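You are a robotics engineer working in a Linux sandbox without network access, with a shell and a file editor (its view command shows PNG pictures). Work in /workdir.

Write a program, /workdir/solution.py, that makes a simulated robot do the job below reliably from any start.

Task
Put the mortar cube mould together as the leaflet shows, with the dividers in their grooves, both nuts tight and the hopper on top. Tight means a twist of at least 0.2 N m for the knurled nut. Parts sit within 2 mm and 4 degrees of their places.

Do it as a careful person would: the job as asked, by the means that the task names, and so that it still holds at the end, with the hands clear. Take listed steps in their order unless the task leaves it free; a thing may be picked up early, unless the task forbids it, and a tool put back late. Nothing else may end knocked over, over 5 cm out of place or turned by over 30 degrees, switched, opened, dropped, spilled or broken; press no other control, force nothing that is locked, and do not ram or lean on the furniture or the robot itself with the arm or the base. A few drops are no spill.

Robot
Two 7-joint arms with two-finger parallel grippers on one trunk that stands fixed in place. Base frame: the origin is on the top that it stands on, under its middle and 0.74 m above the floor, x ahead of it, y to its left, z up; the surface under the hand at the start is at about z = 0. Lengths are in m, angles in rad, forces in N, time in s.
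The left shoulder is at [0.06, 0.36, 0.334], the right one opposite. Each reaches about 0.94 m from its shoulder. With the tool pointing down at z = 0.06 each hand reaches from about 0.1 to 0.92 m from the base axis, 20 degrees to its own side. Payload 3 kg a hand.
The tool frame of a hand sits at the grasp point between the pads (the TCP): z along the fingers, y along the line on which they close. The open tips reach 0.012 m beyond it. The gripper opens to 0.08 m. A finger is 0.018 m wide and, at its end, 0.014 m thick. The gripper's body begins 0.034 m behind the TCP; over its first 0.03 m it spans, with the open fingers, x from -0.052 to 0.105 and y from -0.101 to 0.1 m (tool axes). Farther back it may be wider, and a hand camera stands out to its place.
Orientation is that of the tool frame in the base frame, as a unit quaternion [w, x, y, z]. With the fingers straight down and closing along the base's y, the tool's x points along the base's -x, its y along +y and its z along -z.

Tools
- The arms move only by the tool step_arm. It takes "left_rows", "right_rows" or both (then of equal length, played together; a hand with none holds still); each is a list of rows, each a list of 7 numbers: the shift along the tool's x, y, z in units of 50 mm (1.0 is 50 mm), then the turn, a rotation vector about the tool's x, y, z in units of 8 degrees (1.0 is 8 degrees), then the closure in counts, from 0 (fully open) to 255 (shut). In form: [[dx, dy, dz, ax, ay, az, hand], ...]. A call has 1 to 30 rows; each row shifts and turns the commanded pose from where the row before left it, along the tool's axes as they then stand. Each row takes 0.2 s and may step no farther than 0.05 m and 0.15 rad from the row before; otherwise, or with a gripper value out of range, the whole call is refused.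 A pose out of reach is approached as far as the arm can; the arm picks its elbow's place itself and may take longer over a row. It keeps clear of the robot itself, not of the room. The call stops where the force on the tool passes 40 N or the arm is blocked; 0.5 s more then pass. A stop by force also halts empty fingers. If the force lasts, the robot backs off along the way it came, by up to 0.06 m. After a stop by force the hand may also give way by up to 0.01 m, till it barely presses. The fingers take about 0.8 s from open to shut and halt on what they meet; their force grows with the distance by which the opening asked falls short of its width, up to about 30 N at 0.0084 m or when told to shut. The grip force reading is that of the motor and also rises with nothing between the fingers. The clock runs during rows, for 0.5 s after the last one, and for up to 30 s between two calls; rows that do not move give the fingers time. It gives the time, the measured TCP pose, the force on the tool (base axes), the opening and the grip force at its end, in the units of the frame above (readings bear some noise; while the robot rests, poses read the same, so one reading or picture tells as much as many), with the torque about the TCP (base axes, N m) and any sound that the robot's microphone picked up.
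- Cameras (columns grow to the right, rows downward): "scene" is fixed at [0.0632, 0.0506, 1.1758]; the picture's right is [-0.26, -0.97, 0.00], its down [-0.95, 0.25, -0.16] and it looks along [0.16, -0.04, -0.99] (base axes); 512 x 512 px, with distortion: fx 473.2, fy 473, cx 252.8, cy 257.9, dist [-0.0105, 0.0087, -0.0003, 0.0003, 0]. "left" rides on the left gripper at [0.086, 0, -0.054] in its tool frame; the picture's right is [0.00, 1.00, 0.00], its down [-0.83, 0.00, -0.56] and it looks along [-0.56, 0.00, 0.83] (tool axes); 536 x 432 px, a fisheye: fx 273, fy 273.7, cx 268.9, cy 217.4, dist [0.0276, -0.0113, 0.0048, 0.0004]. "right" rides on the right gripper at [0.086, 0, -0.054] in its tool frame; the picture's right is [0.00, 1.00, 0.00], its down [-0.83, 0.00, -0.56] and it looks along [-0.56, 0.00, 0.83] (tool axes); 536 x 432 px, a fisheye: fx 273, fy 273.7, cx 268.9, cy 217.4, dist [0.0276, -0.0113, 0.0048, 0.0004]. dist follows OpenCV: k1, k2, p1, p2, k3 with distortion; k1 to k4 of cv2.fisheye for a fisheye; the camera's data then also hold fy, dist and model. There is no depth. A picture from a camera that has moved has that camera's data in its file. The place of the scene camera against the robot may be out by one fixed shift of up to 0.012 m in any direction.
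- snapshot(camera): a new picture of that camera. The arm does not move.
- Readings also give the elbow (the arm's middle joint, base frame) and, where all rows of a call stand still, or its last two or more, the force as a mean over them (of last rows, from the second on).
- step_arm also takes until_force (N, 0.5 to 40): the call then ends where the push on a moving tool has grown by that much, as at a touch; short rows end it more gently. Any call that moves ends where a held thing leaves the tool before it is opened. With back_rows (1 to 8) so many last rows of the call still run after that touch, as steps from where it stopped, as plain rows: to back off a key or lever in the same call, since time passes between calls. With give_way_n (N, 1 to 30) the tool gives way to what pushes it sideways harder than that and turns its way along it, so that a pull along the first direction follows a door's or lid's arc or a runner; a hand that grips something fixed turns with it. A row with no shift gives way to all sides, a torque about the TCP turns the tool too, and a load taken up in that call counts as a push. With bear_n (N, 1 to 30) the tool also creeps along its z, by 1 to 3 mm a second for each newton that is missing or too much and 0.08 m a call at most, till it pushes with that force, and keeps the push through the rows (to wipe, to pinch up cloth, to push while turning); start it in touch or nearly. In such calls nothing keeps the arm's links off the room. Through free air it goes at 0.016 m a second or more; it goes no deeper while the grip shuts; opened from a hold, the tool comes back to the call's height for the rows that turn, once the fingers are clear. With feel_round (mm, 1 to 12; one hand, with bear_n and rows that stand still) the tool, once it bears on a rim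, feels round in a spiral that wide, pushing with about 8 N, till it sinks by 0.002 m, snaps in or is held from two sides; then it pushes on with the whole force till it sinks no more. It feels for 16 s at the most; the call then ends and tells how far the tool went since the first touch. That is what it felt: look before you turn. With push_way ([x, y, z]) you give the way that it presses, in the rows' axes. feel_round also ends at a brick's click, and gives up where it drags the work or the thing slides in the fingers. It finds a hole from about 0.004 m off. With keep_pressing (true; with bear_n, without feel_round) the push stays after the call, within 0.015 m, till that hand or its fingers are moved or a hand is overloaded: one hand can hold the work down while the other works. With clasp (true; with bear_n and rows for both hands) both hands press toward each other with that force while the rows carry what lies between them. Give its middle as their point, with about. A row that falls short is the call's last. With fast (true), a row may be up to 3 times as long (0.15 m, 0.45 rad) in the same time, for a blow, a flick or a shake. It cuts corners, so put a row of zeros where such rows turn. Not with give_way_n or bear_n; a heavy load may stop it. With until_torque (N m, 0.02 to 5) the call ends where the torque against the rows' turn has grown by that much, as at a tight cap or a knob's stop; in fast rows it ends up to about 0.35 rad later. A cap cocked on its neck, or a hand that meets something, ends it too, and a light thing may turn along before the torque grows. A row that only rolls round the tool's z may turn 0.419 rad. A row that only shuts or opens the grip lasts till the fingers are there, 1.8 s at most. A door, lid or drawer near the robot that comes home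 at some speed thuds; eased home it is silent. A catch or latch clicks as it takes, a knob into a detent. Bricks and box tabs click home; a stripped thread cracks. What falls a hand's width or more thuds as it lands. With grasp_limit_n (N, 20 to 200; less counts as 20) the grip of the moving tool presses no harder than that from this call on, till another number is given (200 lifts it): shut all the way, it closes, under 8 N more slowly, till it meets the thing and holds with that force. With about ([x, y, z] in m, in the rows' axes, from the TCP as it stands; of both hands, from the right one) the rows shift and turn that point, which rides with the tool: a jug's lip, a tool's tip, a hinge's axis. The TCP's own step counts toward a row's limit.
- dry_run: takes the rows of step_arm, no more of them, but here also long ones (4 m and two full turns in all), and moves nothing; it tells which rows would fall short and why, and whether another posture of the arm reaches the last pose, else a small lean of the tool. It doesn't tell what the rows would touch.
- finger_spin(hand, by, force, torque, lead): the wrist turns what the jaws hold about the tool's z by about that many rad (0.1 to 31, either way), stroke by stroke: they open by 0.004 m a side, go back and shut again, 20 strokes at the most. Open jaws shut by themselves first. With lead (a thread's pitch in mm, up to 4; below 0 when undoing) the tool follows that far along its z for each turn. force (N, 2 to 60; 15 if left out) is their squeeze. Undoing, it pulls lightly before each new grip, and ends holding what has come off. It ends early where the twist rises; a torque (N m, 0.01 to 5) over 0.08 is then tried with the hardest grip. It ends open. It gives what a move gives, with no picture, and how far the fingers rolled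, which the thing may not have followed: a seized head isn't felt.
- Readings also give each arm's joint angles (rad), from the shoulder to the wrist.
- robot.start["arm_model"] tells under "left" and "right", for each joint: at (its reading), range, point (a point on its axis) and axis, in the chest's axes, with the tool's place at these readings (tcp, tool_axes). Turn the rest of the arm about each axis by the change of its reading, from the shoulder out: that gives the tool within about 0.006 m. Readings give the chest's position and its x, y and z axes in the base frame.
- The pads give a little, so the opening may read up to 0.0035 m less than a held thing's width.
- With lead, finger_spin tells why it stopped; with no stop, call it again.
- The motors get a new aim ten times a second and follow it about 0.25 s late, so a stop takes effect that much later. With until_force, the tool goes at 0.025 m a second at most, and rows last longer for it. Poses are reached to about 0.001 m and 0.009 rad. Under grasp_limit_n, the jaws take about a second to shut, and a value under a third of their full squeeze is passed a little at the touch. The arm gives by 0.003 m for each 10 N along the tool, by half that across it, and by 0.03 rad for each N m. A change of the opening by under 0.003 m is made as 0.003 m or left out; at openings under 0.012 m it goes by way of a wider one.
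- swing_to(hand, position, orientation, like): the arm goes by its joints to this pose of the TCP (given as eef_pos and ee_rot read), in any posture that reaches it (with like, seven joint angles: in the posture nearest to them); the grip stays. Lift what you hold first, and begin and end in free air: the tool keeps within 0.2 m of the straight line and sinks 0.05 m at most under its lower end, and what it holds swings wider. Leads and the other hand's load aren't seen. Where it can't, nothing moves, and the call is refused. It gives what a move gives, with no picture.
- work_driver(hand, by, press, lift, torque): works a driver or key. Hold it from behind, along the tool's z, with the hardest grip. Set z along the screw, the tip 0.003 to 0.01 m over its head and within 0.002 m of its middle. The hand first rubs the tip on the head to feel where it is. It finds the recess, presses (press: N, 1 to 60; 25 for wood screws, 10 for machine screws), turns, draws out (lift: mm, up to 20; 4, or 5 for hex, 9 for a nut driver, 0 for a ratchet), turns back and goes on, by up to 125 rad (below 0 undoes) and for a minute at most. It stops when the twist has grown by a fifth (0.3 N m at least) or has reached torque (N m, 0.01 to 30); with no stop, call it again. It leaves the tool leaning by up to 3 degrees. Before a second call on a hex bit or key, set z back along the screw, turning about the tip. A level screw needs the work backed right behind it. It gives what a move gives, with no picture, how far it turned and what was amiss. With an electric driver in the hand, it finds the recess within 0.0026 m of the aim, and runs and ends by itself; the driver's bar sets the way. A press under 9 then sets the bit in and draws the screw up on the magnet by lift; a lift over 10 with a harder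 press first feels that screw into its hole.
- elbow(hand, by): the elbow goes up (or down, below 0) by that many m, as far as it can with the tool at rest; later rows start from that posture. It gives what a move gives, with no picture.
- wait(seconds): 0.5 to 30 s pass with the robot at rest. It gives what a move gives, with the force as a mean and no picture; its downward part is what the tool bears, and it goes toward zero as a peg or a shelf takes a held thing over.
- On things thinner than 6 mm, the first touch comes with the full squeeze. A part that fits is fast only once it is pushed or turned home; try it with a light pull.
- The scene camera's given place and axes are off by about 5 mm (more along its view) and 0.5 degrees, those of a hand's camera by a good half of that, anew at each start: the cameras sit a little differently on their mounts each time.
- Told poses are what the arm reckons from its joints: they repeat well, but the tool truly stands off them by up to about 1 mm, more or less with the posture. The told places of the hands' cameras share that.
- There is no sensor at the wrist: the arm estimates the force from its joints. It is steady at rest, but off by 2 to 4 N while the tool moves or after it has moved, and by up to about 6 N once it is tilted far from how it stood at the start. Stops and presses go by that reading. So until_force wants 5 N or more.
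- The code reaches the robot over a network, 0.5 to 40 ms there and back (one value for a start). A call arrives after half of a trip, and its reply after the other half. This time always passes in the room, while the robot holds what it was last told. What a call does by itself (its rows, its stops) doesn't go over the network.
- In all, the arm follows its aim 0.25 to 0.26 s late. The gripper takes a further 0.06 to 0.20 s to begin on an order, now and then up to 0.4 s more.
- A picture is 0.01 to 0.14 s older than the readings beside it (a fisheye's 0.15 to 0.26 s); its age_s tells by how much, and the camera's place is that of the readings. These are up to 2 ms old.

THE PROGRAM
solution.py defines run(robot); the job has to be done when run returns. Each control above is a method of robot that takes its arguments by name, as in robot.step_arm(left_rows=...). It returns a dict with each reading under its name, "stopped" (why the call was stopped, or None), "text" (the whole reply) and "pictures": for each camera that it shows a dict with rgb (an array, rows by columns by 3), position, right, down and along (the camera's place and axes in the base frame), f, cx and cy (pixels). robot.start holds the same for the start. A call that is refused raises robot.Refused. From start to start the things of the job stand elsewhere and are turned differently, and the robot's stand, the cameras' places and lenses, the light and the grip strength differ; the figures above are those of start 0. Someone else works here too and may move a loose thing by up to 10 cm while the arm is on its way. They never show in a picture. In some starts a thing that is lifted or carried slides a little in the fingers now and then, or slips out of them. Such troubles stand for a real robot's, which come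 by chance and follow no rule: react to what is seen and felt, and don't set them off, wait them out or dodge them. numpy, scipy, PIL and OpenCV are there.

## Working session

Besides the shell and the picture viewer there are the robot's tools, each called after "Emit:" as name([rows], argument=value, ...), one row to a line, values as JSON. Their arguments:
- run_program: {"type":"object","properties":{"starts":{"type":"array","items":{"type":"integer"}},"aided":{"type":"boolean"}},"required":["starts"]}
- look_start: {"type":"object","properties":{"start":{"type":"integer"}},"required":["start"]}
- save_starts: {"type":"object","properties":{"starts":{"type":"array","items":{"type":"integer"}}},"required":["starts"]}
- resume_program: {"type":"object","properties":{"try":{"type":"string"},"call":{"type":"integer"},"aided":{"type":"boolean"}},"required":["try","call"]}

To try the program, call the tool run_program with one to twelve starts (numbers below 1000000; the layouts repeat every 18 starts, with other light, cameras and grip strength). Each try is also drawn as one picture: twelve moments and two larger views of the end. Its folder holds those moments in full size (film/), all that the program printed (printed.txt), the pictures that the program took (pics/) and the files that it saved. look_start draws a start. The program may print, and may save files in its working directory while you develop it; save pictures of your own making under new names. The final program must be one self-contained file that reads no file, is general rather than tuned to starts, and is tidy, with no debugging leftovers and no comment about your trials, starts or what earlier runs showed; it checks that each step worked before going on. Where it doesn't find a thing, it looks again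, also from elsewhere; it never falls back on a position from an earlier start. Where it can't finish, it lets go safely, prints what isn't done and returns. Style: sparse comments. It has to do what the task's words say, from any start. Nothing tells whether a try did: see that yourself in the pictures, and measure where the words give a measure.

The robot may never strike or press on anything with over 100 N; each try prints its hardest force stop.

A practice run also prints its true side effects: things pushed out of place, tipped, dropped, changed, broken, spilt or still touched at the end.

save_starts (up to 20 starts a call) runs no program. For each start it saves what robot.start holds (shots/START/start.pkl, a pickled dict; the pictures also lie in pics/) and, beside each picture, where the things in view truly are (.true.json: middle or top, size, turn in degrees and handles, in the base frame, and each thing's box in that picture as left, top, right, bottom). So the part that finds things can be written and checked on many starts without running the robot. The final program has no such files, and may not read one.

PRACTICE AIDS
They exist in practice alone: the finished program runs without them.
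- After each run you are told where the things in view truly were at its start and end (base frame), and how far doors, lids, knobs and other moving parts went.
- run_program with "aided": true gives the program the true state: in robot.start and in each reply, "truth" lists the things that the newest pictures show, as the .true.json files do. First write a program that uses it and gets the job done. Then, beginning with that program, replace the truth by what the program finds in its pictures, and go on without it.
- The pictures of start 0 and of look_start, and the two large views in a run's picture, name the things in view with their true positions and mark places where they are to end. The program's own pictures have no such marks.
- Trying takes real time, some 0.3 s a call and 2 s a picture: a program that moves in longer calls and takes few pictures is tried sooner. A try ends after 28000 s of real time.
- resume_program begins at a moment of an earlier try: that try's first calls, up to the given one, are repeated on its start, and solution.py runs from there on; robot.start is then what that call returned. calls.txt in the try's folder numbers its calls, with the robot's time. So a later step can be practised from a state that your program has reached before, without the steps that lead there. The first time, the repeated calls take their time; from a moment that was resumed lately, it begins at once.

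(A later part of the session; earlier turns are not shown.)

```bash
cd /workdir && cat src/f_plan.py
```

```text
# ---------------------------------------------------------------- where and how to take hold

class Grasp:
    """A tool pose in a part's frame. Fingers that close askew turn the part square to them."""

    def __init__(self, cost, width, rest, x, y, tips, yaw, pitch, skew=0):
        a, s = pitch * DEG, skew * DEG
        z = tips + 12 * np.cos(a) + 9 * abs(np.sin(a))
        self.cost, self.width, self.skew = cost + (pitch / 22) ** 2 + abs(skew) / 8, width * MM, skew
        self.pose, self.held = (inv(rest) @ flat(x * MM, y * MM, z * MM, turn) @ DOWN @ pitched(a)
                                for turn in (yaw * DEG + s, yaw * DEG))
        self.jaws = (width / np.cos(s) + 18 * abs(np.tan(s)) + np.array([21, 11])) * MM


def along(*offsets):
    return [((x / 36) ** 2, x, 0, yaw) for x in {*offsets, *(-x for x in offsets)} for yaw in (0, 180)]


def by_cost(items):
    return sorted(items, key=lambda item: item.cost)


class Part:
    """How a kind of part is gripped and put in, in mm and degrees; mouth is the height at which it first touches.

    Grasps that are not steady enough to fit the part serve to fetch it out to a better place."""

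    def __init__(self, kind, width, tips, mouth, places, pitches, more_places=(), twins=(0, 180), skews=(0,)):
        self.kind, self.mouth = kind, mouth * MM
        self.twins = [flat(0, 0, 0, yaw * DEG) for yaw in twins]
        self.grasps = by_cost(Grasp(cost, width, np.eye(4), x, y, tips, yaw, pitch)
                              for (cost, x, y, yaw), pitch in itertools.product(places, pitches))
        self.fetches = by_cost(Grasp(cost, width, np.eye(4), x, y, tips, yaw, pitch, skew) for (cost, x, y, yaw), pitch, skew
                               in itertools.product([*places, *more_places], (0, 10, -10, 20, -20, 32, -32, 45), skews))

    def righting(self, pose):
        """Grasps for a part that is not upright, each with a way to stand it down that brings it nearer to that."""
        rest, shape = resting(self.kind, pose), SHAPES[self.kind]
        size = np.ptp(apply(rest, shape.extent()[0]), axis=0) / MM
        goals = [(0, 0), (90, 8), (-90, 8)] + [(180, 0)] * (self.kind in REVERSIBLE)
        options = []
        for yaw, pitch in itertools.product((0, 90, 180, 270), (0, 15, -15, 28, -28, 38, -38, 45, -45, 52, 62)):
            length, width = size[[1, 0]] if yaw % 180 else size[:2]
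            for offset in {0, *(side * max(length / 2 - inset, 0) for side in (1, -1) for inset in (6, 14, 24))}:
                x, y = (0, offset) if yaw % 180 else (offset, 0)
                for tips in {max(1.5, size[2] - depth) for depth in (12, 20, 30)} if width < 56 else ():
                    grasp = Grasp((offset / 80) ** 2 + tips / 30, width, rest, x, y, tips, yaw, pitch)
                    for turn, cost in goals:
                        goal = resting(self.kind, pitched(turn * DEG))
                        tools = np.array([rest, goal]) @ grasp.pose
                        gain = cost == 0 or abs(rest[2, 0]) < 0.5
                        if gain and tools[1, 2, 2] < -0.45 and lowest(hand_boxes(grasp.jaws[0]), tools).min() > MM:
                            options.append((grasp.cost + cost + 4 * (1 + tools[1, 2, 2]), grasp, goal))
        return sorted(options, key=lambda option: option[0])


ROUND = range(0, 360, 45)
SKEWS = (0, 25, -25, 45, -45)
PARTS = {part.kind: part for part in (
    Part("middle wall", 14, 22, STUD_TOP - PLATE, along(0, 24, 46), (0, 10, -10, 20, 32), along(64, 84, 98), skews=SKEWS),
    Part("side wall", 14, 20, DOWEL_TOP - PLATE, along(0, 24, 46), (0, 10, -10, 20, 32), along(64, 84, 98), (0,), SKEWS),
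    Part("divider", 7.7, 24, WALL_HEIGHT, along(0), (0, 10, -10, 20, -20, 32, 42), along(12)),
    Part("clamp bar", 20, 9.8, STUD_TOP - PLATE - WALL_HEIGHT, along(0, 25), (0, 10, 20, 32), along(42, 58), skews=SKEWS),
    Part("nut", 26.4, 2.5, 11, [(0, 0, 0, yaw) for yaw in ROUND], (0, 20, 32), twins=ROUND),
    Part("hopper", 3, 14, 28, [(0, 0, y, yaw) for y in (48.5, -48.5) for yaw in (0, 180)], (0, 10, 20, -10)))}
HOVER = 0.085
EXITS = [[(0, 0, HOVER)]] + [[(0, 0, 0.045), (x, y, 0.05), (x, y, HOVER)]
                             for x, y in ((0.06, 0), (0.045, 0.045), (0.045, -0.045), (0, 0.06), (0, -0.06))]


def seat(x, y, z, yaw=0):
    return flat(x * MM, y * MM, z * MM, yaw * DEG)


TOP = PLATE + WALL_HEIGHT
STEPS = [("middle wall", [seat(0, 0, PLATE)]),
         ("side wall", [seat(0, DOWEL_Y, PLATE, 180), seat(0, -DOWEL_Y, PLATE)]),
         ("divider", [seat(x, DOWEL_Y / 2, PLATE, 90) for x in GROOVES]),
         ("divider", [seat(x, -DOWEL_Y / 2, PLATE, 90) for x in GROOVES]),
         ("clamp bar", [seat(x, 0, TOP - 8, 90) for x in (STUD_X, -STUD_X)]),
         ("nut", [seat(x, 0, TOP + 10) for x in (STUD_X, -STUD_X)]),
         ("hopper", [seat(0, 0, TOP - 7)])]


class Reach:
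    """How an arm gets to a grasp on a part and away again: the cost, the opening, the way and the posture at its end.

    A part is put down straight from rise above; it is taken up by the first exit that is free."""

    def __init__(self, room, kind, pose, grasp, rise=None):
        self.cost, self.opening, self.way, self.q = np.inf, None, None, None
        self.tool = tool = pose @ (grasp.held if rise else grasp.pose)
        load, openings = (kind, inv(grasp.held)), grasp.width + np.array([21, 11]) * MM if rise else grasp.jaws
        if not 0.1 < np.linalg.norm(tool[:2, 3] - room.arm.chain.shoulder[:2]) < 0.93:
            return
        if room.hand_gap(tool[None], openings[-1])[0] < 0 or not np.isfinite(room.posture([tool], load)[0]):
            return
        turning = np.array([between(pose @ grasp.held, tool, s) for s in np.linspace(0, 1, 6)])
        if grasp.skew and np.diff(np.minimum(room.load_gap(turning, load), 0.003)).min() < -MM / 2:
            return
        own = Obstacles()
        own.add(SHAPES[kind].bounds(), pose, 0.001)
        for k, way in enumerate([[(0, 0, rise)]] if rise else EXITS):
            path = [tool] + [shifted(tool, step) for step in way]
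            tools = np.array([between(A, B, s) for A, B in zip(path, path[1:]) for s in np.linspace(0, 1, 5)])
            carried = room.load_gap(tools, load)
            if not rise and carried.min() < min(carried[0] - MM, 0):
                continue
            gaps = [min(room.hand_gap(tools, jaws).min(), own.to_boxes(HAND, tools).min() + 0.004) for jaws in openings]
            costs = [0.3 * i + 150 * max(0.006 - gap, 0) if gap > 0 else np.inf for i, gap in enumerate(gaps)]
            if np.isfinite(min(costs)):
                strain, self.q = room.posture(path, load, room.arm.q)
                if self.q is not None:
                    self.cost = min(costs) + strain + (k > 0) + room.arm.misgiving(tool)
                    self.opening, self.way = openings[np.argmin(costs)], way
                    return


class Plan:
    """Which arm takes which thing how, and to which seat or else to which place on the bench."""

    def __init__(self, cost, arm, thing, grasp, pick, put, seat=None, place=None):
        self.cost, self.arm, self.thing, self.grasp = cost, arm, thing, grasp
        self.pick, self.put, self.seat, self.place = pick, put, seat, place


class Planner:
    """Chooses what to do next for one step of the leaflet."""

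    def __init__(self, job, kind, seats):
        self.job, self.kind, self.part = job, kind, PARTS[kind]
        self.seats = [place @ twin for place in seats for twin in self.part.twins]
        loose = [t for t in job.all(kind) if t.seat is None]
        self.loose = [t for t in loose if t.hand] or [t for t in loose if t.astray][:1] or loose
        self.rooms = {(arm, thing): job.room(arm, thing) for arm in job.arms for thing in self.loose}
        self.puts = {}

    def put(self, arm, thing, grasp):
        """The best seat for a grasp, and the reach for it."""
        if (arm, grasp) not in self.puts:
            reaches = [Reach(self.rooms[arm, thing], self.kind, self.job.base.pose @ place, grasp, self.part.mouth + 0.035)
                       for place in self.seats]
            self.puts[arm, grasp] = min(zip(self.seats, reaches), key=lambda pair: pair[1].cost)
        return self.puts[arm, grasp]

    def direct(self, things, pose=None, limit=np.inf):
        best = None
        for grasp, thing, arm in itertools.product(self.part.grasps, things, self.job.arms):
            if grasp.cost + 0.3 > limit:
                break
            if (arm, grasp) in self.puts and grasp.cost + self.puts[arm, grasp][1].cost > limit:
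                continue
            pick = Reach(self.rooms[arm, thing], self.kind, thing.pose if pose is None else pose, grasp)
            if grasp.cost + pick.cost < limit:
                place, put = self.put(arm, thing, grasp)
                if grasp.cost + pick.cost + put.cost < limit:
                    limit = grasp.cost + pick.cost + put.cost
                    best = Plan(limit, arm, thing, grasp, pick, put, seat=place)
        return best

    def places(self, arm, thing, grasp, goal, near):
        """Free places on the bench, roomy and near ones first, where a grasp can stand the thing as goal says."""
        room = self.rooms[arm, thing]
        spots = np.array([flat(x, y, 0, yaw * DEG) for x in np.arange(0.16, 0.6, 0.04)
                          for y in np.arange(-0.64, 0.65, 0.04) for yaw in ROUND])
        tall = np.sort(apply(goal, SHAPES[self.kind].extent()), axis=1) * (1, 1, 3)
        spots = spots[room.all.to_boxes(tall, spots) > 0.022]
        spots = spots[room.hand_gap(spots @ goal @ grasp.held, grasp.width + 0.02) > 0]
        xy = spots[:, :2, 3]
        cramped = sum(np.maximum(0.3 - np.linalg.norm(xy - (0.04, y), axis=1), 0) for y in (-0.36, 0, 0.36))
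        turned = 1 - (spots @ goal @ grasp.held)[:, :3, 1] @ near[:3, 1]
        for place in spots[np.argsort(6 * cramped + np.linalg.norm(xy - near[:2, 3], axis=1) + 0.07 * turned)][:300] @ goal:
            put = Reach(room, self.kind, place, grasp, 0.06)
            if put.cost < 2.5:
                yield place, put

    def fetch(self, limit):
        """A plan that takes a part to a place from where it can be fitted, or that helps to right it."""
        picks = []
        for thing in self.loose:
            options = ([(grasp.cost / 2, grasp, np.eye(4)) for grasp in self.part.fetches] if tilt_of(thing.pose) < 0.7
                       else self.part.righting(thing.pose))
            for (cost, grasp, goal), arm in itertools.product(options, self.job.arms):
                if cost + 3 > limit or picks and cost > min(p[0] for p in picks) + 1:
                    break
                pick = Reach(self.rooms[arm, thing], self.kind, thing.pose, grasp)
                if cost + pick.cost + 3 < limit:
                    picks.append((cost + pick.cost, arm, thing, grasp, goal, pick))
        for cost, arm, thing, grasp, goal, pick in sorted(picks, key=lambda p: p[0])[:4]:
            for tries, (place, put) in enumerate(itertools.islice(self.places(arm, thing, grasp, goal, pick.tool), 12)):
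                if goal[2, 2] < 0.5 or self.direct([thing], place, min(limit - cost, 3 + tries ** 2 / 6)):
                    return Plan(cost, arm, thing, grasp, pick, put, place=place)
        return None

    def onward(self, thing, to_seat):
        """A plan for a thing that is in the hand, as it lies there."""
        arm, grasp = thing.hand, copy.copy(self.part.grasps[0])
        grasp.held, grasp.width = inv(thing.pose), arm.opening
        if to_seat:
            place, put = self.put(arm, thing, grasp)
            if put.cost < 12:
                return Plan(put.cost, arm, thing, grasp, None, put, seat=place)
        for goal in (np.eye(4), resting(self.kind, arm.pose @ thing.pose)):
            for place, put in self.places(arm, thing, grasp, goal, arm.pose) if (goal @ grasp.held)[2, 2] < -0.4 else ():
                return Plan(put.cost, arm, thing, grasp, None, put, place=place)
        return None

    def best(self):
        if self.loose[0].hand:
            return self.onward(self.loose[0], not self.loose[0].astray)
        plan = self.direct([t for t in self.loose if tilt_of(t.pose) < 0.1])
        if plan and plan.cost < 7:
            return plan
        return self.fetch(plan.cost - 1 if plan else np.inf) or plan
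```

```bash
cd /workdir && cat src/g_job.py exp/rec.py exp/rec2.py exp/t_job.py exp/t_feel.py exp/dev.py
```

```text
# ---------------------------------------------------------------- the job

SURVEY = [(0.28, 0.60, 34), (0.42, 0.42, 10), (0.45, 0.10, 10), (0.26, 0.12, 34)]
IN_VIEW = np.array([2 * MM, 2 * MM, 1 * MM, 0.25 * DEG, 0.25 * DEG, 0.7 * DEG])
IN_PLAY = np.array([0.3 * MM, 0.3 * MM, 0, 0, 0, 0.15 * DEG])


class Job:
    def __init__(self, robot):
        readings = dict(robot.start)
        self.arms = [Arm(robot, readings, hand) for hand in HANDS]
        self.arms[0].other, self.arms[1].other = self.arms[::-1]
        self.things = []
        self.floor = 0.27

    def all(self, kind):
        return [t for t in self.things if t.kind == kind]

    @property
    def base(self):
        return self.all("base")[0]

    def room(self, arm, without=None, parked=True):
        return Room(arm, [t for t in self.things if t is not without], self.floor, PARK if parked else None)

    def park(self, arm):
        if np.abs(arm.q - PARK).max() > 0.12:
            arm.travel(PARK, self.room(arm, parked=False))

    def go(self, arm, q):
        self.park(arm.other)
        arm.travel(q, self.room(arm, parked=False))

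    def bring(self, arm, tool):
        """Takes the hand to a pose in free air, if it can get there."""
        room = self.room(arm)
        q = room.posture([tool], arm.load, arm.q)[1]
        if q is None or room.hand_gap(tool[None], arm.opening)[0] < 0.01:
            return False
        self.go(arm, q)
        return True

    # ------------------------------------------------------------ looking round

    def survey(self):
        for arm in self.arms:
            arm.move(raised(arm.aim, max(0.0, 0.36 - arm.aim[2, 3])))
        views = {arm: [] for arm in self.arms}
        for arm in self.arms:
            side = np.sign(arm.chain.shoulder[1])
            for x, y, pitch in SURVEY:
                if self.bring(arm, flat(x, side * y, 0.34) @ DOWN @ pitched(pitch * DEG)):
                    views[arm].append(arm.look())
            arm.bench[:] = bench_colour(views[arm])
        self.count(sum(views.values(), []))
        self.floor = 0.0
        for arm in self.arms[::-1]:
            views[arm] += self.spin_views(arm)
        every = sum(views.values(), [])
        for arm in self.arms:
            rough_trim(views[arm], [t for t in self.things if t.kind not in ("leaflet", "rack", "hopper")],
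                       self.all("leaflet")[0])
        self.things = []
        self.count(every)
        for arm in self.arms:
            copies = [Thing(t.kind, t.pose) for t in self.things]
            fit(views[arm], [(t, ON_BENCH) for t in copies if t.kind != "leaflet"], copies, TRIM, (2, 1.5, 1, 1))
        for thing in self.things:
            lay_on(steepest(every, thing, 3), thing, self.things, 2 * MM, 2 * DEG)
        self.sort_walls(every)
        others = [t for t in self.things if t is not self.base]
        if label_contrast(every, self.base.pose @ HALF_TURN, others) > label_contrast(every, self.base.pose, others):
            self.base.pose = self.base.pose @ HALF_TURN

    def count(self, views):
        for kind, number in KIT.items():
            for thing in spot(kind, views, BENCH, self.things, number - len(self.all(kind))):
                self.things.append(thing)
                lay_on(steepest(views, thing, 3), thing, self.things, 0.02 if kind == "leaflet" else 3 * MM, 3 * DEG)

    def spin_views(self, arm):
        """Pictures from beside the base with only the last joint turned, which show how the camera is mounted."""
        base, room = self.base.pose, self.room(arm)
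        out = base[:3, 1] * np.sign(base[:2, 1] @ (arm.chain.shoulder[:2] / 3 - base[:2, 3]))
        for centre in (base[:3, 3] + 0.13 * out, base[:3, 3] + 0.08 * out, base[:3, 3], (0.3, 0, 0)):
            q = room.posture([flat(*centre[:2], 0.19) @ DOWN], near=arm.q)[1]
            if q is None:
                continue
            postures = np.c_[np.tile(q[:6], (13, 1)), np.linspace(-3.1, 1.55, 13)]
            if min(room.arm_gap(postures).min(), room.hand_gap(arm.chain.tools(postures), OPEN).min()) > 0.01:
                views = []
                for q in postures[::4] if arm.q[6] < -0.8 else postures[::-4]:
                    self.go(arm, q)
                    views.append(arm.look())
                return views
        return []

    def sort_walls(self, views):
        walls = self.all("middle wall")
        grooves = [tell_wall(steepest(views, wall, 3), wall) for wall in walls]
        middle = np.argmax([g.min() / max(g.max(), 1) for g in grooves])
        for k, wall in enumerate(walls):
            if k != middle:
                wall.kind, wall.shape = "side wall", SHAPES["side wall"]
                wall.pose = wall.pose if grooves[k][0] > grooves[k][1] else wall.pose @ HALF_TURN

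    # ------------------------------------------------------------ taking

    def confirm(self, view, thing):
        lay_on([view], thing, self.things, 4 * MM, 3 * DEG)
        share, length = support([view], thing, self.things)
        return share > 0.4

    def take(self, plan):
        arm, thing, part = plan.arm, plan.thing, PARTS[plan.thing.kind]
        self.go(arm, plan.pick.q)
        arm.grip(plan.pick.opening)
        clear = thing.shape.extent()[0, 1, 2] + (7 - part.tips) * MM
        for steps in (plan.pick.way[-2::-1] + [(0, 0, clear)], [(0, 0, 0)]):
            if not self.confirm(arm.look(), thing):
                raise Trouble(f"the {thing.kind} is not where it was")
            if arm.move(*[shifted(thing.pose @ plan.grasp, step) for step in steps], until_force=9):
                raise Trouble(f"the hand met something on its way down to the {thing.kind}")
        self.confirm(arm.look(), thing)
        grip = inv(arm.pose) @ thing.pose
        arm.grip(0)
        if abs(arm.opening - part.width) > 3 * MM:
            raise Trouble(f"the fingers missed the {thing.kind}")
        thing.pose = shifted(inv(plan.grasp), (grip[:3, 3] - inv(plan.grasp)[:3, 3]) * (1, 0, 1))
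        thing.hand, arm.held = arm, thing
        self.feel(arm.look(), thing)
        arm.move(*[shifted(arm.aim, step) for step in plan.pick.way])

    def set_down(self, plan):
        arm, thing = plan.arm, plan.thing
        self.go(arm, plan.put.q)
        for height in (0.012, -0.003):
            self.feel(arm.look(), thing)
            arm.move(raised(plan.place @ inv(thing.pose), height), step=0.01, until_force=9)
        self.let_go(arm, plan.put.opening, levelled(arm.pose @ thing.pose, 0))
        self.confirm(arm.look(), thing)

    def let_go(self, arm, opening, pose):
        arm.grip(opening)
        arm.held.pose = pose
        arm.held.hand = arm.held = None
        arm.move(raised(arm.aim, 0.06))

    def feel(self, view, thing):
        """Finds how a held thing lies in the fingers."""
        fit([view], [(thing, IN_HAND)], self.things, widths=(3, 2, 1.5, 1))
        return support([view], thing, self.things)

    # ------------------------------------------------------------ putting in

    def mould(self):
        shape = Shape()
        for thing in self.things:
            if thing is self.base or thing.seat is not None:
                shape.join(thing.shape, inv(self.base.pose) @ thing.pose)
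        return Thing("mould", self.base.pose, shape)

    def move_mould(self, pose):
        self.base.pose = pose
        for thing in self.things:
            if thing.seat is not None:
                thing.pose = pose @ thing.seat

    def sight(self, view, kind, place):
        """Where a view shows a seat to be."""
        mould = self.mould()
        loose = [t for t in self.things if t is not self.base and t.seat is None]
        fit([view], [(mould, IN_VIEW)], loose, widths=(4, 2.5, 1.5, 1))
        self.move_mould(levelled(mould.pose, 0))
        self.seen = support([view], mould, loose), mould.pose
        if kind != "divider":
            return mould.pose @ place
        shift = mould.pose @ inv(self.base.pose)
        copies = {t: Thing(t.kind, shift @ t.pose) for t in self.things if t is self.base or t.seat is not None}
        ends = []
        for wall, copy in copies.items():
            if "wall" in wall.kind and wall.seat[1, 3] * place[1, 3] >= 0:
                copy.pose = mould.pose @ wall.seat
                fit([view], [(copy, IN_PLAY)], loose + list(copies.values()), widths=(1.5, 1))
                end = (place[0, 3], place[1, 3] + np.sign(wall.seat[1, 3] - place[1, 3]) * 23 * MM, place[2, 3])
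                ends.append(apply(inv(place) @ inv(mould.pose) @ copy.pose @ inv(wall.seat), end))
        (x0, y0, _), (x1, y1, _) = ends
        return mould.pose @ place @ flat((x0 + x1) / 2, (y0 + y1) / 2, 0, np.arctan((y1 - y0) / (x1 - x0)))

    def line_up(self, arm, place):
        """The tool pose that would seat the held thing."""
        view = arm.look()
        self.feel(view, arm.held)
        return self.sight(view, arm.held.kind, place) @ inv(arm.held.pose)

    def put_in(self, plan):
        arm, thing, part = plan.arm, plan.thing, PARTS[plan.thing.kind]
        self.go(arm, plan.put.q)
        arm.move(raised(self.line_up(arm, plan.seat), part.mouth + 0.01), until_force=9)
        arm.move(raised(self.line_up(arm, plan.seat), part.mouth + 0.003), until_force=9)
        for attempt in range(6):
            home = self.line_up(arm, plan.seat)
            arm.move(raised(home, part.mouth - 0.004), step=0.002, until_force=7)
            if arm.pose[2, 3] - home[2, 3] < part.mouth - 0.002:
                arm.move(raised(home, -0.003), step=0.005, until_force=15)
            if arm.pose[2, 3] - home[2, 3] < 1.5 * MM:
                break
            self.line_up(arm, plan.seat)
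            arm.move(raised(home, part.mouth + 0.003))
        else:
            raise Trouble(f"the {thing.kind} does not go in")
        self.line_up(arm, plan.seat)
        thing.seat = plan.seat
        self.let_go(arm, plan.put.opening, self.base.pose @ plan.seat)
        self.sight(arm.look(), None, plan.seat)

    def vacant(self, seats):
        taken = [t.seat[:3, 3] for t in self.things if t.seat is not None]
        return [s for s in seats if all(np.linalg.norm(s[:3, 3] - p) > MM for p in taken)]

    def assemble(self):
        for kind, seats in STEPS[:5]:
            while self.vacant(seats):
                plan = Planner(self, kind, self.vacant(seats)).best()
                if plan is None:
                    raise Trouble(f"no way to take the {kind}")
                self.take(plan)
                if plan.seat is None:
                    self.set_down(plan)
                else:
                    self.put_in(plan)


def run(robot):
    job = Job(robot)
    job.survey()
    job.assemble()


# dev recorder: saves every snapshot with readings, logs every call
import pickle as _pk, time as _tm, traceback as _tb
np.set_printoptions(suppress=True, linewidth=200, precision=2)
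_call = Arm.call
_count = [0]; _calls = [0]
def _log(*a): print(*a,file=open('log.txt','a'))
def _v(x,d=1): return '['+' '.join(f'{v:.{d}f}' for v in x)+']'
def _six(T): return _v(T[:3,3]*1e3)+_v(rotvec(T)/DEG)
def _logged(self, name, **kw):
    _calls[0]+=1
    try:
        r = _call(self, name, **kw)
    except Trouble as e:
        _log(f'!! REFUSED {name} {e}'); raise
    if name == 'snapshot':
        c = kw['camera']; p = dict(r['pictures'][c]); p['cam'] = c; p['truth'] = r.get('truth')
        p['read'] = {k: v for k, v in self.readings.items() if k not in ('pictures', 'truth', 'text', 'arm_model', 'scene', 'left', 'right')}
        _pk.dump(p, open(f's{_count[0]:03d}.pkl', 'wb')); line = f'snap s{_count[0]:03d} {c}'; _count[0] += 1
    elif 't' in r:
        h = self.hand
        opts = ' '.join(f'{k}={v:.3g}' if isinstance(v,float) else f'{k}={v}' for k, v in kw.items() if not k.endswith('_rows') and k not in ('position', 'orientation', 'like', 'hand'))
        line = f"c{_calls[0]} {r['t']:.0f}s {name} {h[0]} n={len(kw.get(h + '_rows', []))} {opts} p={_v(np.array(r[h + '_eef_pos']) * 1e3)} F={_v(r[h + '_wrist_force'])} Tz={r[h+'_torque'][2]} w={r[h + '_gripper_width']}"
        if 'like' in kw: line += f" J={_v(r[h + '_joint angles'], 2)} dq={np.abs(np.array(kw['like']) - r[h + '_joint angles']).max():.2f}"
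        extra = [l for l in r['text'].split('\n') if not l.startswith(('t:', 'left_', 'right_', 'chest', 'left joints', 'right joints'))]
        if extra: line += ' | ' + ' / '.join(extra).replace("the force on the tool changed by as much as was asked; the commanded pose now lies on the row's line, as far along as the tool got","touch")
    else:
        line = f"{name} {r['text']}"
    _log(line)
    return r
Arm.call = _logged

def _wrap(cls,name,after):
    f=getattr(cls,name)
    def g(self,*a,**k):
        t0=_tm.process_time(); r=f(self,*a,**k); after(self,r,_tm.process_time()-t0,*a); return r
    setattr(cls,name,g)
_job=[None]; _grasp=[np.eye(4)]
def _state(job): return ({a.hand:(a.trim.copy(),a.bench.copy()) for a in job.arms},[(t.kind,t.pose,t.hand and t.hand.hand,t.seat) for t in job.things])
def _restore(job,f):
    tr,ts=_pk.load(open(f,'rb')); job.things=[]; job.floor=0.0
    for a in job.arms: a.trim[:],a.bench[:]=tr[a.hand]
    for k,p,h,s in ts:
        t=Thing(k,p); t.seat=s; job.things.append(t)
        if h: t.hand=job.arms[HANDS.index(h)]; t.hand.held=t; t.hand.closure=255
_init=Job.__init__
def _i(self,robot): _init(self,robot); _job[0]=self
Job.__init__=_i
_look=Arm.look
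def _lk(self):
    _pk.dump(_state(_job[0]),open(f'w{_count[0]:03d}.pkl','wb')); return _look(self)
Arm.look=_lk
def _sv(job,r,dt):
    _pk.dump(_state(job),open('survey.pkl','wb'))
    for a in job.arms: _log('# trim',a.hand,_six(a.trim))
    _log('# things',len(job.things),f'cpu {dt:.0f}')
_wrap(Job,'survey',_sv)
def _pl(pl,p,dt):
    _pk.dump(_state(_job[0]),open(f'c{_calls[0]}.pkl','wb'))
    if p: _grasp[0]=p.grasp
    _log(f'## c{_calls[0]} plan',pl.kind,p and f"{p.arm.hand} {p.cost:.1f} from {_v(p.thing.xy*1e3,0)} grasp {_v(p.grasp[:2,3]*1e3,0)} pitch {np.arcsin(p.grasp[2,0])/DEG:.0f} "+('seat '+_v(p.seat[:2,3]*1e3,0) if p.seat is not None else 'to '+_six(p.place)),f'cpu {dt:.0f}')
_wrap(Planner,'best',_pl)
_wrap(Job,'confirm',lambda job,r,dt,v,t:_log('# confirm',t.kind,r,_six(t.pose),_v(support([v],t,job.things),2)))
_wrap(Job,'feel',lambda job,r,dt,v,t:_log('# feel',t.kind,_six(_grasp[0]@t.pose),_v(support([v],t,job.things),2)))
_wrap(Job,'sight',lambda job,r,dt,v,k,p:_log('# sight',_v(job.seen[0],2),_six(job.seen[1]),'seat off',_six(inv(job.seen[1]@p)@r)))
_wrap(Job,'line_up',lambda job,r,dt,arm,p:_log('# part in seat frame',_six(inv(r@arm.held.pose)@arm.pose@arm.held.pose)))
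_run=run
def run(robot):
    try: _run(robot)
    except Exception as e:
        _log('!! '+_tb.format_exc()); print('FAILED',repr(e))
    _pk.dump(_state(_job[0]),open(f'c{_calls[0]}.pkl','wb')); _log(f'## c{_calls[0]} end')
# offline: plans and routes of the whole job, with arms that teleport
exec(open('/workdir/exp/t_plan.py').read().split("if __name__")[0])
def setq(a,q):
    T=a.chain.tools(q)[0]; a.readings[a.hand+'_joint angles']=list(q); a.readings[a.hand+'_eef_pos']=list(T[:3,3])
    x,y,z,w=Rotation.from_matrix(T[:3,:3]).as_quat(); a.readings[a.hand+'_ee_rot']=[w,x,y,z]; a.aim=T
SW=[0,0.]
def _swing(a,q): SW[0]+=1; SW[1]+=np.abs(q-a.q)[:6].max(); setq(a,q)
Arm.swing=_swing
def slide(a,*Ts):
    for T in Ts:
        A=a.pose; n=int(apart(A,T)[0]/.02)+1
        for k in range(n): setq(a,a.chain.follow(a.q,between(A,T,(k+1)/n))[0][0])
def sim(n,things=None,steps=STEPS):
    job=Job(Fake(n)); job.things=things or scene(n); job.floor=0; t0=time.time(); line=f'{n}:'; SW[:]=0,0; slow=0
    for a in job.arms: setq(a,PARK)
    for kind,seats in steps:
        seats=list(seats); line+=f' | {kind[:3]}'
        for _ in range(8):
            if not seats: break
            t1=time.time(); p=Planner(job,kind,seats).best(); slow=max(slow,time.time()-t1)
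            if p is None:
                t=[t for t in job.all(kind) if t.seat is None][0]; line+=f' NONE{t.xy}'; t.seat=seats.pop(0); t.pose=job.base.pose@t.seat; continue
            a,t,g=p.arm,p.thing,p.grasp.held; pit=round(np.arcsin(g[2,0])/DEG)
            line+=f' {a.hand[0].upper()}{p.cost:.1f}'+(f'p{pit}' if pit else '')+(f'o{g[0,3]*1e3:.0f}' if abs(g[0,3])>.01 else '')+('f' if abs(p.pick.q[4])>1.5 else '')+('F' if abs(p.put.q[4])>1.5 else '')+('w' if len(p.pick.way)>1 else '')+(f's{p.grasp.skew}' if p.grasp.skew else '')+('>' if p.seat is None else '')
            def go(q,tag):
                try: job.go(a,q); return ''
                except Trouble: setq(a.other,PARK); setq(a,q); return ' NOWAY'+tag
            line+=go(p.pick.q,'1'); a.readings[a.hand+'_gripper_width']=p.grasp.width
            a.held=t; t.hand=a; t.pose=inv(g)
            line+=go(p.put.q,'2'); a.readings[a.hand+'_gripper_width']=p.put.opening
            a.held=t.hand=None; t.seat=p.seat; t.pose=p.place if p.seat is None else job.base.pose@p.seat
            slide(a,raised(t.pose@g,.07))
            if p.seat is not None: seats=[s for s in seats if np.linalg.norm(s[:3,3]-p.seat[:3,3])>MM]
    print(line,f'| {time.time()-t0:.0f}s max plan {slow:.0f}s swings {SW[0]} {SW[1]:.0f}rad',flush=True)
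if __name__=='__main__':
    for n in map(int,sys.argv[1:]): sim(n)
exec(open('/workdir/tmp/see.py').read().split("if __name__")[0])
for run in sys.argv[1:]:
    run='/workdir/runs/'+run; arms=fake_arms(int(run.split('start')[1])); last=None; line=''
    for n in range(12,400):
        if not os.path.exists(f'{run}/s{n:03d}.pkl'): break
        things=world(run,n,arms); held=[t for t in things if t.hand]
        if not held:
            if last is not None: print(line); last=None
            continue
        v=load(f'{run}/s{n:03d}.pkl',arms); t=held[0]
        if last is None: first=t.pose; line=f'{n} {t.kind[:4]}:'
        else: t.pose=last
        t0=time.time(); s=feel(v,t,things); last=t.pose; d=(last[:3,3]-first[:3,3])*1e3
        line+=f' {s:.2f}({d[0]:.1f},{d[2]:.1f},{rotvec(last@inv(first))[1]/DEG:.1f})'+('*' if time.time()-t0>1 else '')
    if last is not None: print(line)
import pickle,glob,sys,os,time
def _src(*fs):
    for f in fs: exec(compile(open('/workdir/'+f).read(),f,'exec'),globals())
_src(*[f[len('/workdir/'):] for f in sorted(glob.glob('/workdir/src/*.py'))])
np.set_printoptions(suppress=True,linewidth=200,precision=2)
def tool_of(rd,h):
    q=rd[h+'_ee_rot']; return frame(rd[h+'_eef_pos'],Rotation.from_quat([*q[1:],q[0]]).as_matrix())
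class Fake:
    class Refused(Exception): pass
    def __init__(s,n=0): s.start=pickle.load(open(f'/workdir/shots/{n%18}/start.pkl','rb'))
def fake_arms(n=0,robot=None):
    robot=robot or Fake(n); rd=dict(robot.start); arms={h:Arm(robot,rd,h) for h in HANDS}
    arms['left'].other,arms['right'].other=arms['right'],arms['left']; return arms
def load(f,arms):
    p=pickle.load(open(f,'rb')); h=p['cam']; a=arms[h]; a.readings.update(p['read'])
    a.robot.wait=lambda seconds:{}
    a.robot.snapshot=lambda camera:{'pictures':{h:p}}
    v=a.look(); v.name=os.path.basename(f); v.hand=h; v.truth=p.get('truth'); v.read=p['read']; return v
def overlay(v,things,sc=2,crop=None,others=None):
    im=v.rgb.astype(np.uint8)[...,::-1].copy(); im[v.free==0]//=2
    im=cv2.resize(im,None,fx=sc,fy=sc,interpolation=cv2.INTER_CUBIC)
    for t in things:
        e=Edges(v,t,others or things,2.5)
        if not len(e): continue
        at,hh=e.peaks(); ok=((np.abs(at)<1)&(hh>1.3*EDGE_FLOOR)).any(1)
        for uv,o in zip(e.uv,ok):
            cv2.circle(im,tuple(np.rint(((uv+.5)*sc-.5)*4).astype(int)),2 if sc<2 else 3,(0,255,0) if o else (255,0,255),-1,cv2.LINE_AA,2)
    if crop: im=im[int(crop[1]*sc):int(crop[3]*sc),int(crop[0]*sc):int(crop[2]*sc)]
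    return im[::-1,::-1] if v.fisheye else im
def sheet(ims,cols,out='/workdir/tmp/m.png'):
    H=max(i.shape[0] for i in ims);W=max(i.shape[1] for i in ims)
    ims=[cv2.copyMakeBorder(np.ascontiguousarray(i),0,H-i.shape[0],0,W-i.shape[1],0) for i in ims]
    while len(ims)%cols: ims.append(np.zeros_like(ims[0]))
    cv2.imwrite(out,np.vstack([np.hstack(ims[r:r+cols]) for r in range(0,len(ims),cols)]))
import json
KIND={'mould base':'base','mould middle wall':'middle wall','mould side wall':'side wall','mould divider':'divider','clamp bar':'clamp bar','filling hopper':'hopper','knurled nut':'nut'}
def things_from(lst):
    out={}
    for t in lst:
        k=KIND[t['name']]; yaw=t['yaw']+(90 if k in('divider','clamp bar') else 0)
        out[(k,tuple(t['centre']))]=Thing(k,flat(*t['centre'][:2],t['foot_top_z'][0],yaw*DEG))
    return list(out.values())
def truth_of(n):
    return things_from([t for c in ('scene','left','right') for t in json.load(open(f'/workdir/shots/{n%18}/pics/000_{c}.true.json'))['things']])
def rundir(n): return f'/workdir/runs/00{5 if n<6 else 6}_start{n}'
def views_of(n):
    arms=fake_arms(n); return [load(f,arms) for f in sorted(glob.glob(rundir(n)+'/s*.pkl'))]
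```

```bash
cd /workdir && grep -h "# feel" runs/010_start23/log.txt | awk '{k=$3; if(k!=p) printf "\n%s: ",k; p=k; $1=$2=$3=""; printf "%s;", $0}' | sed 's/wall//g; s/bar//g; s/  */ /g' | cut -c1-900; echo; grep -n "left the\|stopped" runs/010_start19/log.txt | cut -c1-330 | head; cat exp/n2.py; cut -c1-260 runs/012_start21/log.txt | tail -32
```

```text
middle: [0.4 0.1 0.3][-0.0 -0.3 -0.1] [0.94 585.45]; [0.5 0.1 0.4][0.0 -0.3 -0.0] [0.96 582.16]; [0.5 0.2 0.4][-0.0 -0.4 -0.0] [0.93 616.30]; [0.7 0.2 0.4][0.0 -0.4 -0.0] [0.89 615.61]; [0.5 0.3 0.8][-0.0 -0.3 -0.1] [0.90 608.15];
side: [-0.8 0.3 0.8][-0.0 -0.1 -0.0] [0.96 450.51]; [-0.1 0.2 1.0][-0.1 -0.2 0.0] [0.86 473.68]; [-0.3 0.0 0.4][-0.1 0.2 -0.0] [0.94 494.35]; [-0.2 0.3 0.3][-0.1 0.1 -0.0] [0.92 490.16]; [-0.6 0.1 0.5][-0.1 0.1 -0.0] [0.92 494.41]; [0.8 0.2 0.8][-0.0 -0.2 -0.1] [0.94 555.86]; [1.2 0.2 1.0][-0.0 -0.7 -0.2] [0.93 555.03]; [1.4 0.2 1.2][-0.0 -0.7 -0.1] [0.92 543.49]; [1.2 0.5 1.0][-0.1 -0.6 -0.1] [0.90 552.95]; [1.7 0.1 1.2][-0.0 -0.8 -0.1] [0.95 550.77];
divider: [0.5 0.0 0.1][-0.0 -0.4 0.1] [0.77 341.18]; [-0.0 0.0 -0.3][-0.1 -0.3 0.0] [0.92 323.52]; [-0.3 -0.4 -0.3][-0.0 -0.1 -0.1] [0.82 329.55]; [-0.6 -0.4 -0.2][-0.1 0.3 -0.3] [0.83 346.10]; [-0.2 -0.2 -0.0][-0.1 0.4 -0.4] [0.85 159.60]; [-0.4 0.1 0.4][-0.0 -0.1 -0.1] [0.72 295.10]; [0.3 -0.0 -0.2][0.0 -0.5 -0.1] [0.74 353.98]; [0.7 0.2 -0.7][-0.0 -0.5 -0.1] [0.82 312.56]; [0.7 -0.1 -0.8][-0.0 -0.6 -0.0] [0.86 315.57]; [1.2 -0.3 -0.8][0.0 -0.6 -0.0] [0.86 311.35]; [0.7 -0.3 -0.7][0.0 -0.5 -0.0] [0.82 312.33]; [1.2 -0.2 -0.9][0.0 -0.6 -0.0] [0.82 298.83]; [0.9 -0.1 -1.0][-0.0 -0.5 0.0] [0.82 315.22]; [1.3 -0.0 -0.9][0.0 -0.6 0.0] [0.76 332.31]; [1.0 -0.2 -0.8][0.0 -0.5 0.1] [0.80 313.23]; [1.4 -0.4 -0.3][0.1 -1.1 0.0] [0.80 135.37]; [0.3 0.1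 -0.4][-0.1 -0.6 0.0] [0.87 309.51]; [0.4 -0.2 -0.3][-0.1 -0.6 -0.1] [0.93 334.20]; [-0.1 -0.1 0.1][-0.0 0.7 -0.2] [0.83 352.68]; [-0.2 -0.6 -0.3][
clamp: [0.5 -0.2 1.2][0.0 -0.1 -0.0] [0.94 547.00]; [0.2 -0.2 1.2][0.0 0.3 -0.0] [0.89 547.41]; [0.0 -0.4 1.4][0.1 0.1 -0.0] [0.88 544.90]; [0.5 -0.4 1.3][0.1 0.1 -0.0] [0.86 546.25]; [0.5 -0.3 1.4][0.0 -0.2 0.0] [0.85 538.77]; [0.5 0.1 1.0][-0.0 -0.1 -0.1] [0.96 484.41]; [0.6 0.3 0.1][-0.0 0.0 -0.0] [0.94 546.30]; [0.3 0.4 0.8][-0.0 0.2 0.0] [0.97 546.13]; [0.3 0.3 0.6][-0.0 0.2 0.0] [0.97 546.09]; [0.0 0.5 0.6][-0.0 0.6 0.1] [0.93 533.60];

89:c79 112s step_arm l n=2 until_force=9 p=[479.6 176.0 35.8] F=[-1.3 0.1 -2.6] Tz=0.08 w=0.0138 | stopped in row 2 (left hand): touch
115:c99 135s swing_to l n=0  p=[348.5 3.8 147.8] F=[-2.6 -0.1 -0.7] Tz=0.07 w=0.0 J=[1.01 0.12 -0.10 2.43 -0.12 0.74 -0.46] dq=0.03 | stopped (left hand): the held thing left the tool; the commanded pose is now the measured one
136:    raise Trouble(f"the {self.hand} arm was stopped: {reply['stopped']}")
137:<run_path>.Trouble: the left arm was stopped: stopped (left hand): the held thing left the tool; the commanded pose is now the measured one

def run(robot):
    job=Job(robot); _restore(job,'/workdir/runs/011_start21/w010.pkl')
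    arm=job.arms[0]; nut=arm.held; arm.held=nut.hand=None; arm.closure=arm.counts(arm.opening); job.things.remove(nut)
    def truth(): 
        r=robot.snapshot(camera=arm.hand); _log('truth',[ (t['name'],t['centre'],t.get('foot_top_z'),t['yaw']) for t in r.get('truth',[]) if 'nut' in t['name'] or 'clamp' in t['name'] or 'base' in t['name']])
    def level(x):
        v=arm.look(); M=job.sight(v,None,np.eye(4)); n=Thing('nut',M@seat(x,0,71))
        search([v],n,job.things,grid(None,None,(7*MM,.2*MM),None,None,None),22)
        fit([v],[(n,np.array([.2*MM,.2*MM,1*MM,0,0,0]))],job.things,widths=(1.5,1))
        _log('level',_six(inv(M)@n.pose),'tool',_six(inv(M@seat(x,0,0))@arm.pose),'q',_v(arm.q,2)); return n.pose
    def roll(by,**o):
        n=int(abs(by)/.41)+1
        r=arm.call('step_arm',**{arm.hand+'_rows':[[0,0,0,0,0,by/n/(8*DEG),arm.closure]]*n},**o)
        arm.aim=arm.pose if r['stopped'] else arm.aim@flat(0,0,0,by)
    P=level(-98)
    roll(-4.2)
    P=level(-98); arm.move(frame(apply(P,(0,0,.0145)),arm.aim[:3,:3]))
    for k in range(3):
        arm.grip(0); roll(3.6,until_torque=0.4); arm.call('wait',seconds=.5); arm.grip(.04); level(-98); roll(-3.6)
    for k in range(3):
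        r=arm.call('finger_spin',hand=arm.hand,by=31,lead=1.0,torque=0.3); arm.aim=arm.pose; level(-98); truth()
        if r['fingers rolled']<30 if 'fingers rolled' in r else True: break
    _log([k for k in r if not k.startswith(('left','right'))])
    arm.closure=arm.counts(arm.opening)
    if arm.q[6]<-1: roll(-2)
    for tq in (.3,.5,.8):
        arm.call('wait',seconds=.5); arm.grip(0); roll(1,until_torque=tq); arm.call('wait',seconds=.5); _log('q',_v(arm.q,2)); arm.grip(.04); level(-98); truth()
c33 762s step_arm l n=1  p=[461.0 -52.2 84.1] F=[2.3 -5.5 1.3] Tz=-0.26 w=0.0255
c34 762s step_arm l n=3 until_torque=0.3 p=[460.7 -52.4 84.1] F=[0.5 -2.2 1.0] Tz=-0.31 w=0.0256 | stopped in row 2 (left hand): the torque grew by the amount asked; the commanded pose is now the measured one
c35 763s wait l n=0 seconds=0.5 p=[460.7 -52.4 84.0] F=[-2.1 1.4 3.3] Tz=-0.36 w=0.0255
q [0.17 0.59 0.62 2.09 -0.59 0.64 -1.64]
c36 764s step_arm l n=1  p=[460.7 -52.4 84.0] F=[-0.2 -0.5 1.2] Tz=-0.25 w=0.0395
c37 765s wait l n=0 seconds=0.5 p=[460.7 -52.4 84.0] F=[-0.3 -0.7 1.1] Tz=-0.25 w=0.0395
snap s006 left
# sight [0.88 4084.56] [454.3 44.4 0.2][0.1 0.1 93.1] seat off [0.0 0.0 0.0][0.0 0.0 0.0]
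level [-97.9 -0.0 65.1][0.0 0.0 0.0] tool [1.0 -0.9 83.9][142.2 -110.1 0.6] q [0.17 0.59 0.62 2.09 -0.59 0.64 -1.64]
truth [('mould base', [0.455, 0.046, 0.038], [0.0, 0.076], 93.0), ('clamp bar', [0.45, 0.144, 0.056], [0.047, 0.065], -87.0), ('clamp bar', [0.461, -0.052, 0.056], [0.047, 0.065], 93.0), ('knurled nut', [0.613, 0.275, 0.009], [0.0, 0.017], 37.0)]
c39 766s wait l n=0 seconds=0.5 p=[460.7 -52.4 84.0] F=[-0.2 -0.5 1.1] Tz=-0.25 w=0.0395
c40 767s step_arm l n=1  p=[460.7 -52.4 84.0] F=[-0.7 1.1 3.0] Tz=-0.26 w=0.0255
c41 769s step_arm l n=3 until_torque=0.5 p=[461.0 -53.2 84.5] F=[0.5 0.2 0.6] Tz=-0.1 w=0.0256 | stopped in row 3 (left hand): the torque grew by the amount asked; the commanded pose is now the measured one
c42 770s wait l n=0 seconds=0.5 p=[461.0 -53.2 84.5] F=[0.2 0.2 0.6] Tz=0.05 w=0.0255
q [0.04 0.65 0.75 2.08 -0.72 0.69 -2.33]
c43 770s step_arm l n=1  p=[461.0 -53.2 84.5] F=[0.1 0.4 0.4] Tz=-0.12 w=0.0395
c44 772s wait l n=0 seconds=0.5 p=[461.0 -53.2 84.5] F=[0.1 0.3 0.5] Tz=-0.12 w=0.0395
snap s007 left
# sight [0.85 3600.23] [454.3 44.9 0.4][0.1 -0.2 93.1] seat off [0.0 0.0 0.0][0.0 0.0 0.0]
level [-97.9 -0.0 65.8][0.0 0.0 0.0] tool [-0.1 -1.4 84.4][89.9 -155.8 0.1] q [0.04 0.65 0.75 2.08 -0.72 0.69 -2.33]
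truth [('mould base', [0.455, 0.046, 0.038], [0.0, 0.076], 93.0), ('clamp bar', [0.45, 0.144, 0.056], [0.047, 0.065], -87.0), ('clamp bar', [0.461, -0.052, 0.056], [0.047, 0.065], 93.0), ('knurled nut', [0.613, 0.275, 0.009], [0.0, 0.017], 37.0)]
c46 773s wait l n=0 seconds=0.5 p=[461.0 -53.2 84.5] F=[0.0 0.5 0.3] Tz=-0.12 w=0.0395
c47 774s step_arm l n=1  p=[461.1 -53.2 84.5] F=[0.4 0.3 0.4] Tz=-0.02 w=0.0255
c48 775s step_arm l n=3 until_torque=0.8 p=[459.9 -53.2 84.8] F=[-3.7 2.1 1.1] Tz=-0.4 w=0.0256
c49 776s wait l n=0 seconds=0.5 p=[459.9 -53.3 84.8] F=[-3.1 0.8 -0.2] Tz=-0.27 w=0.0255
q [-0.09 0.75 0.91 2.06 -0.88 0.78 -3.25]
c50 777s step_arm l n=1  p=[459.9 -53.3 84.8] F=[0.7 0.4 -0.2] Tz=-0.39 w=0.0395
c51 778s wait l n=0 seconds=0.5 p=[459.9 -53.3 84.8] F=[0.4 0.5 -0.3] Tz=-0.38 w=0.0395
snap s008 left
# sight [0.76 2631.26] [454.6 44.3 0.0][-0.4 0.2 93.1] seat off [0.0 0.0 0.0][0.0 0.0 0.0]
level [-98.0 -0.0 65.4][0.0 0.0 0.0] tool [-0.2 -0.1 84.2][-3.9 179.2 0.3] q [-0.09 0.75 0.91 2.06 -0.88 0.78 -3.25]
truth [('mould base', [0.455, 0.046, 0.038], [0.0, 0.076], 93.0), ('clamp bar', [0.45, 0.144, 0.056], [0.047, 0.065], -87.0), ('clamp bar', [0.461, -0.052, 0.056], [0.047, 0.065], 93.0), ('knurled nut', [0.613, 0.275, 0.009], [0.0, 0.017], 37.0)]
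```

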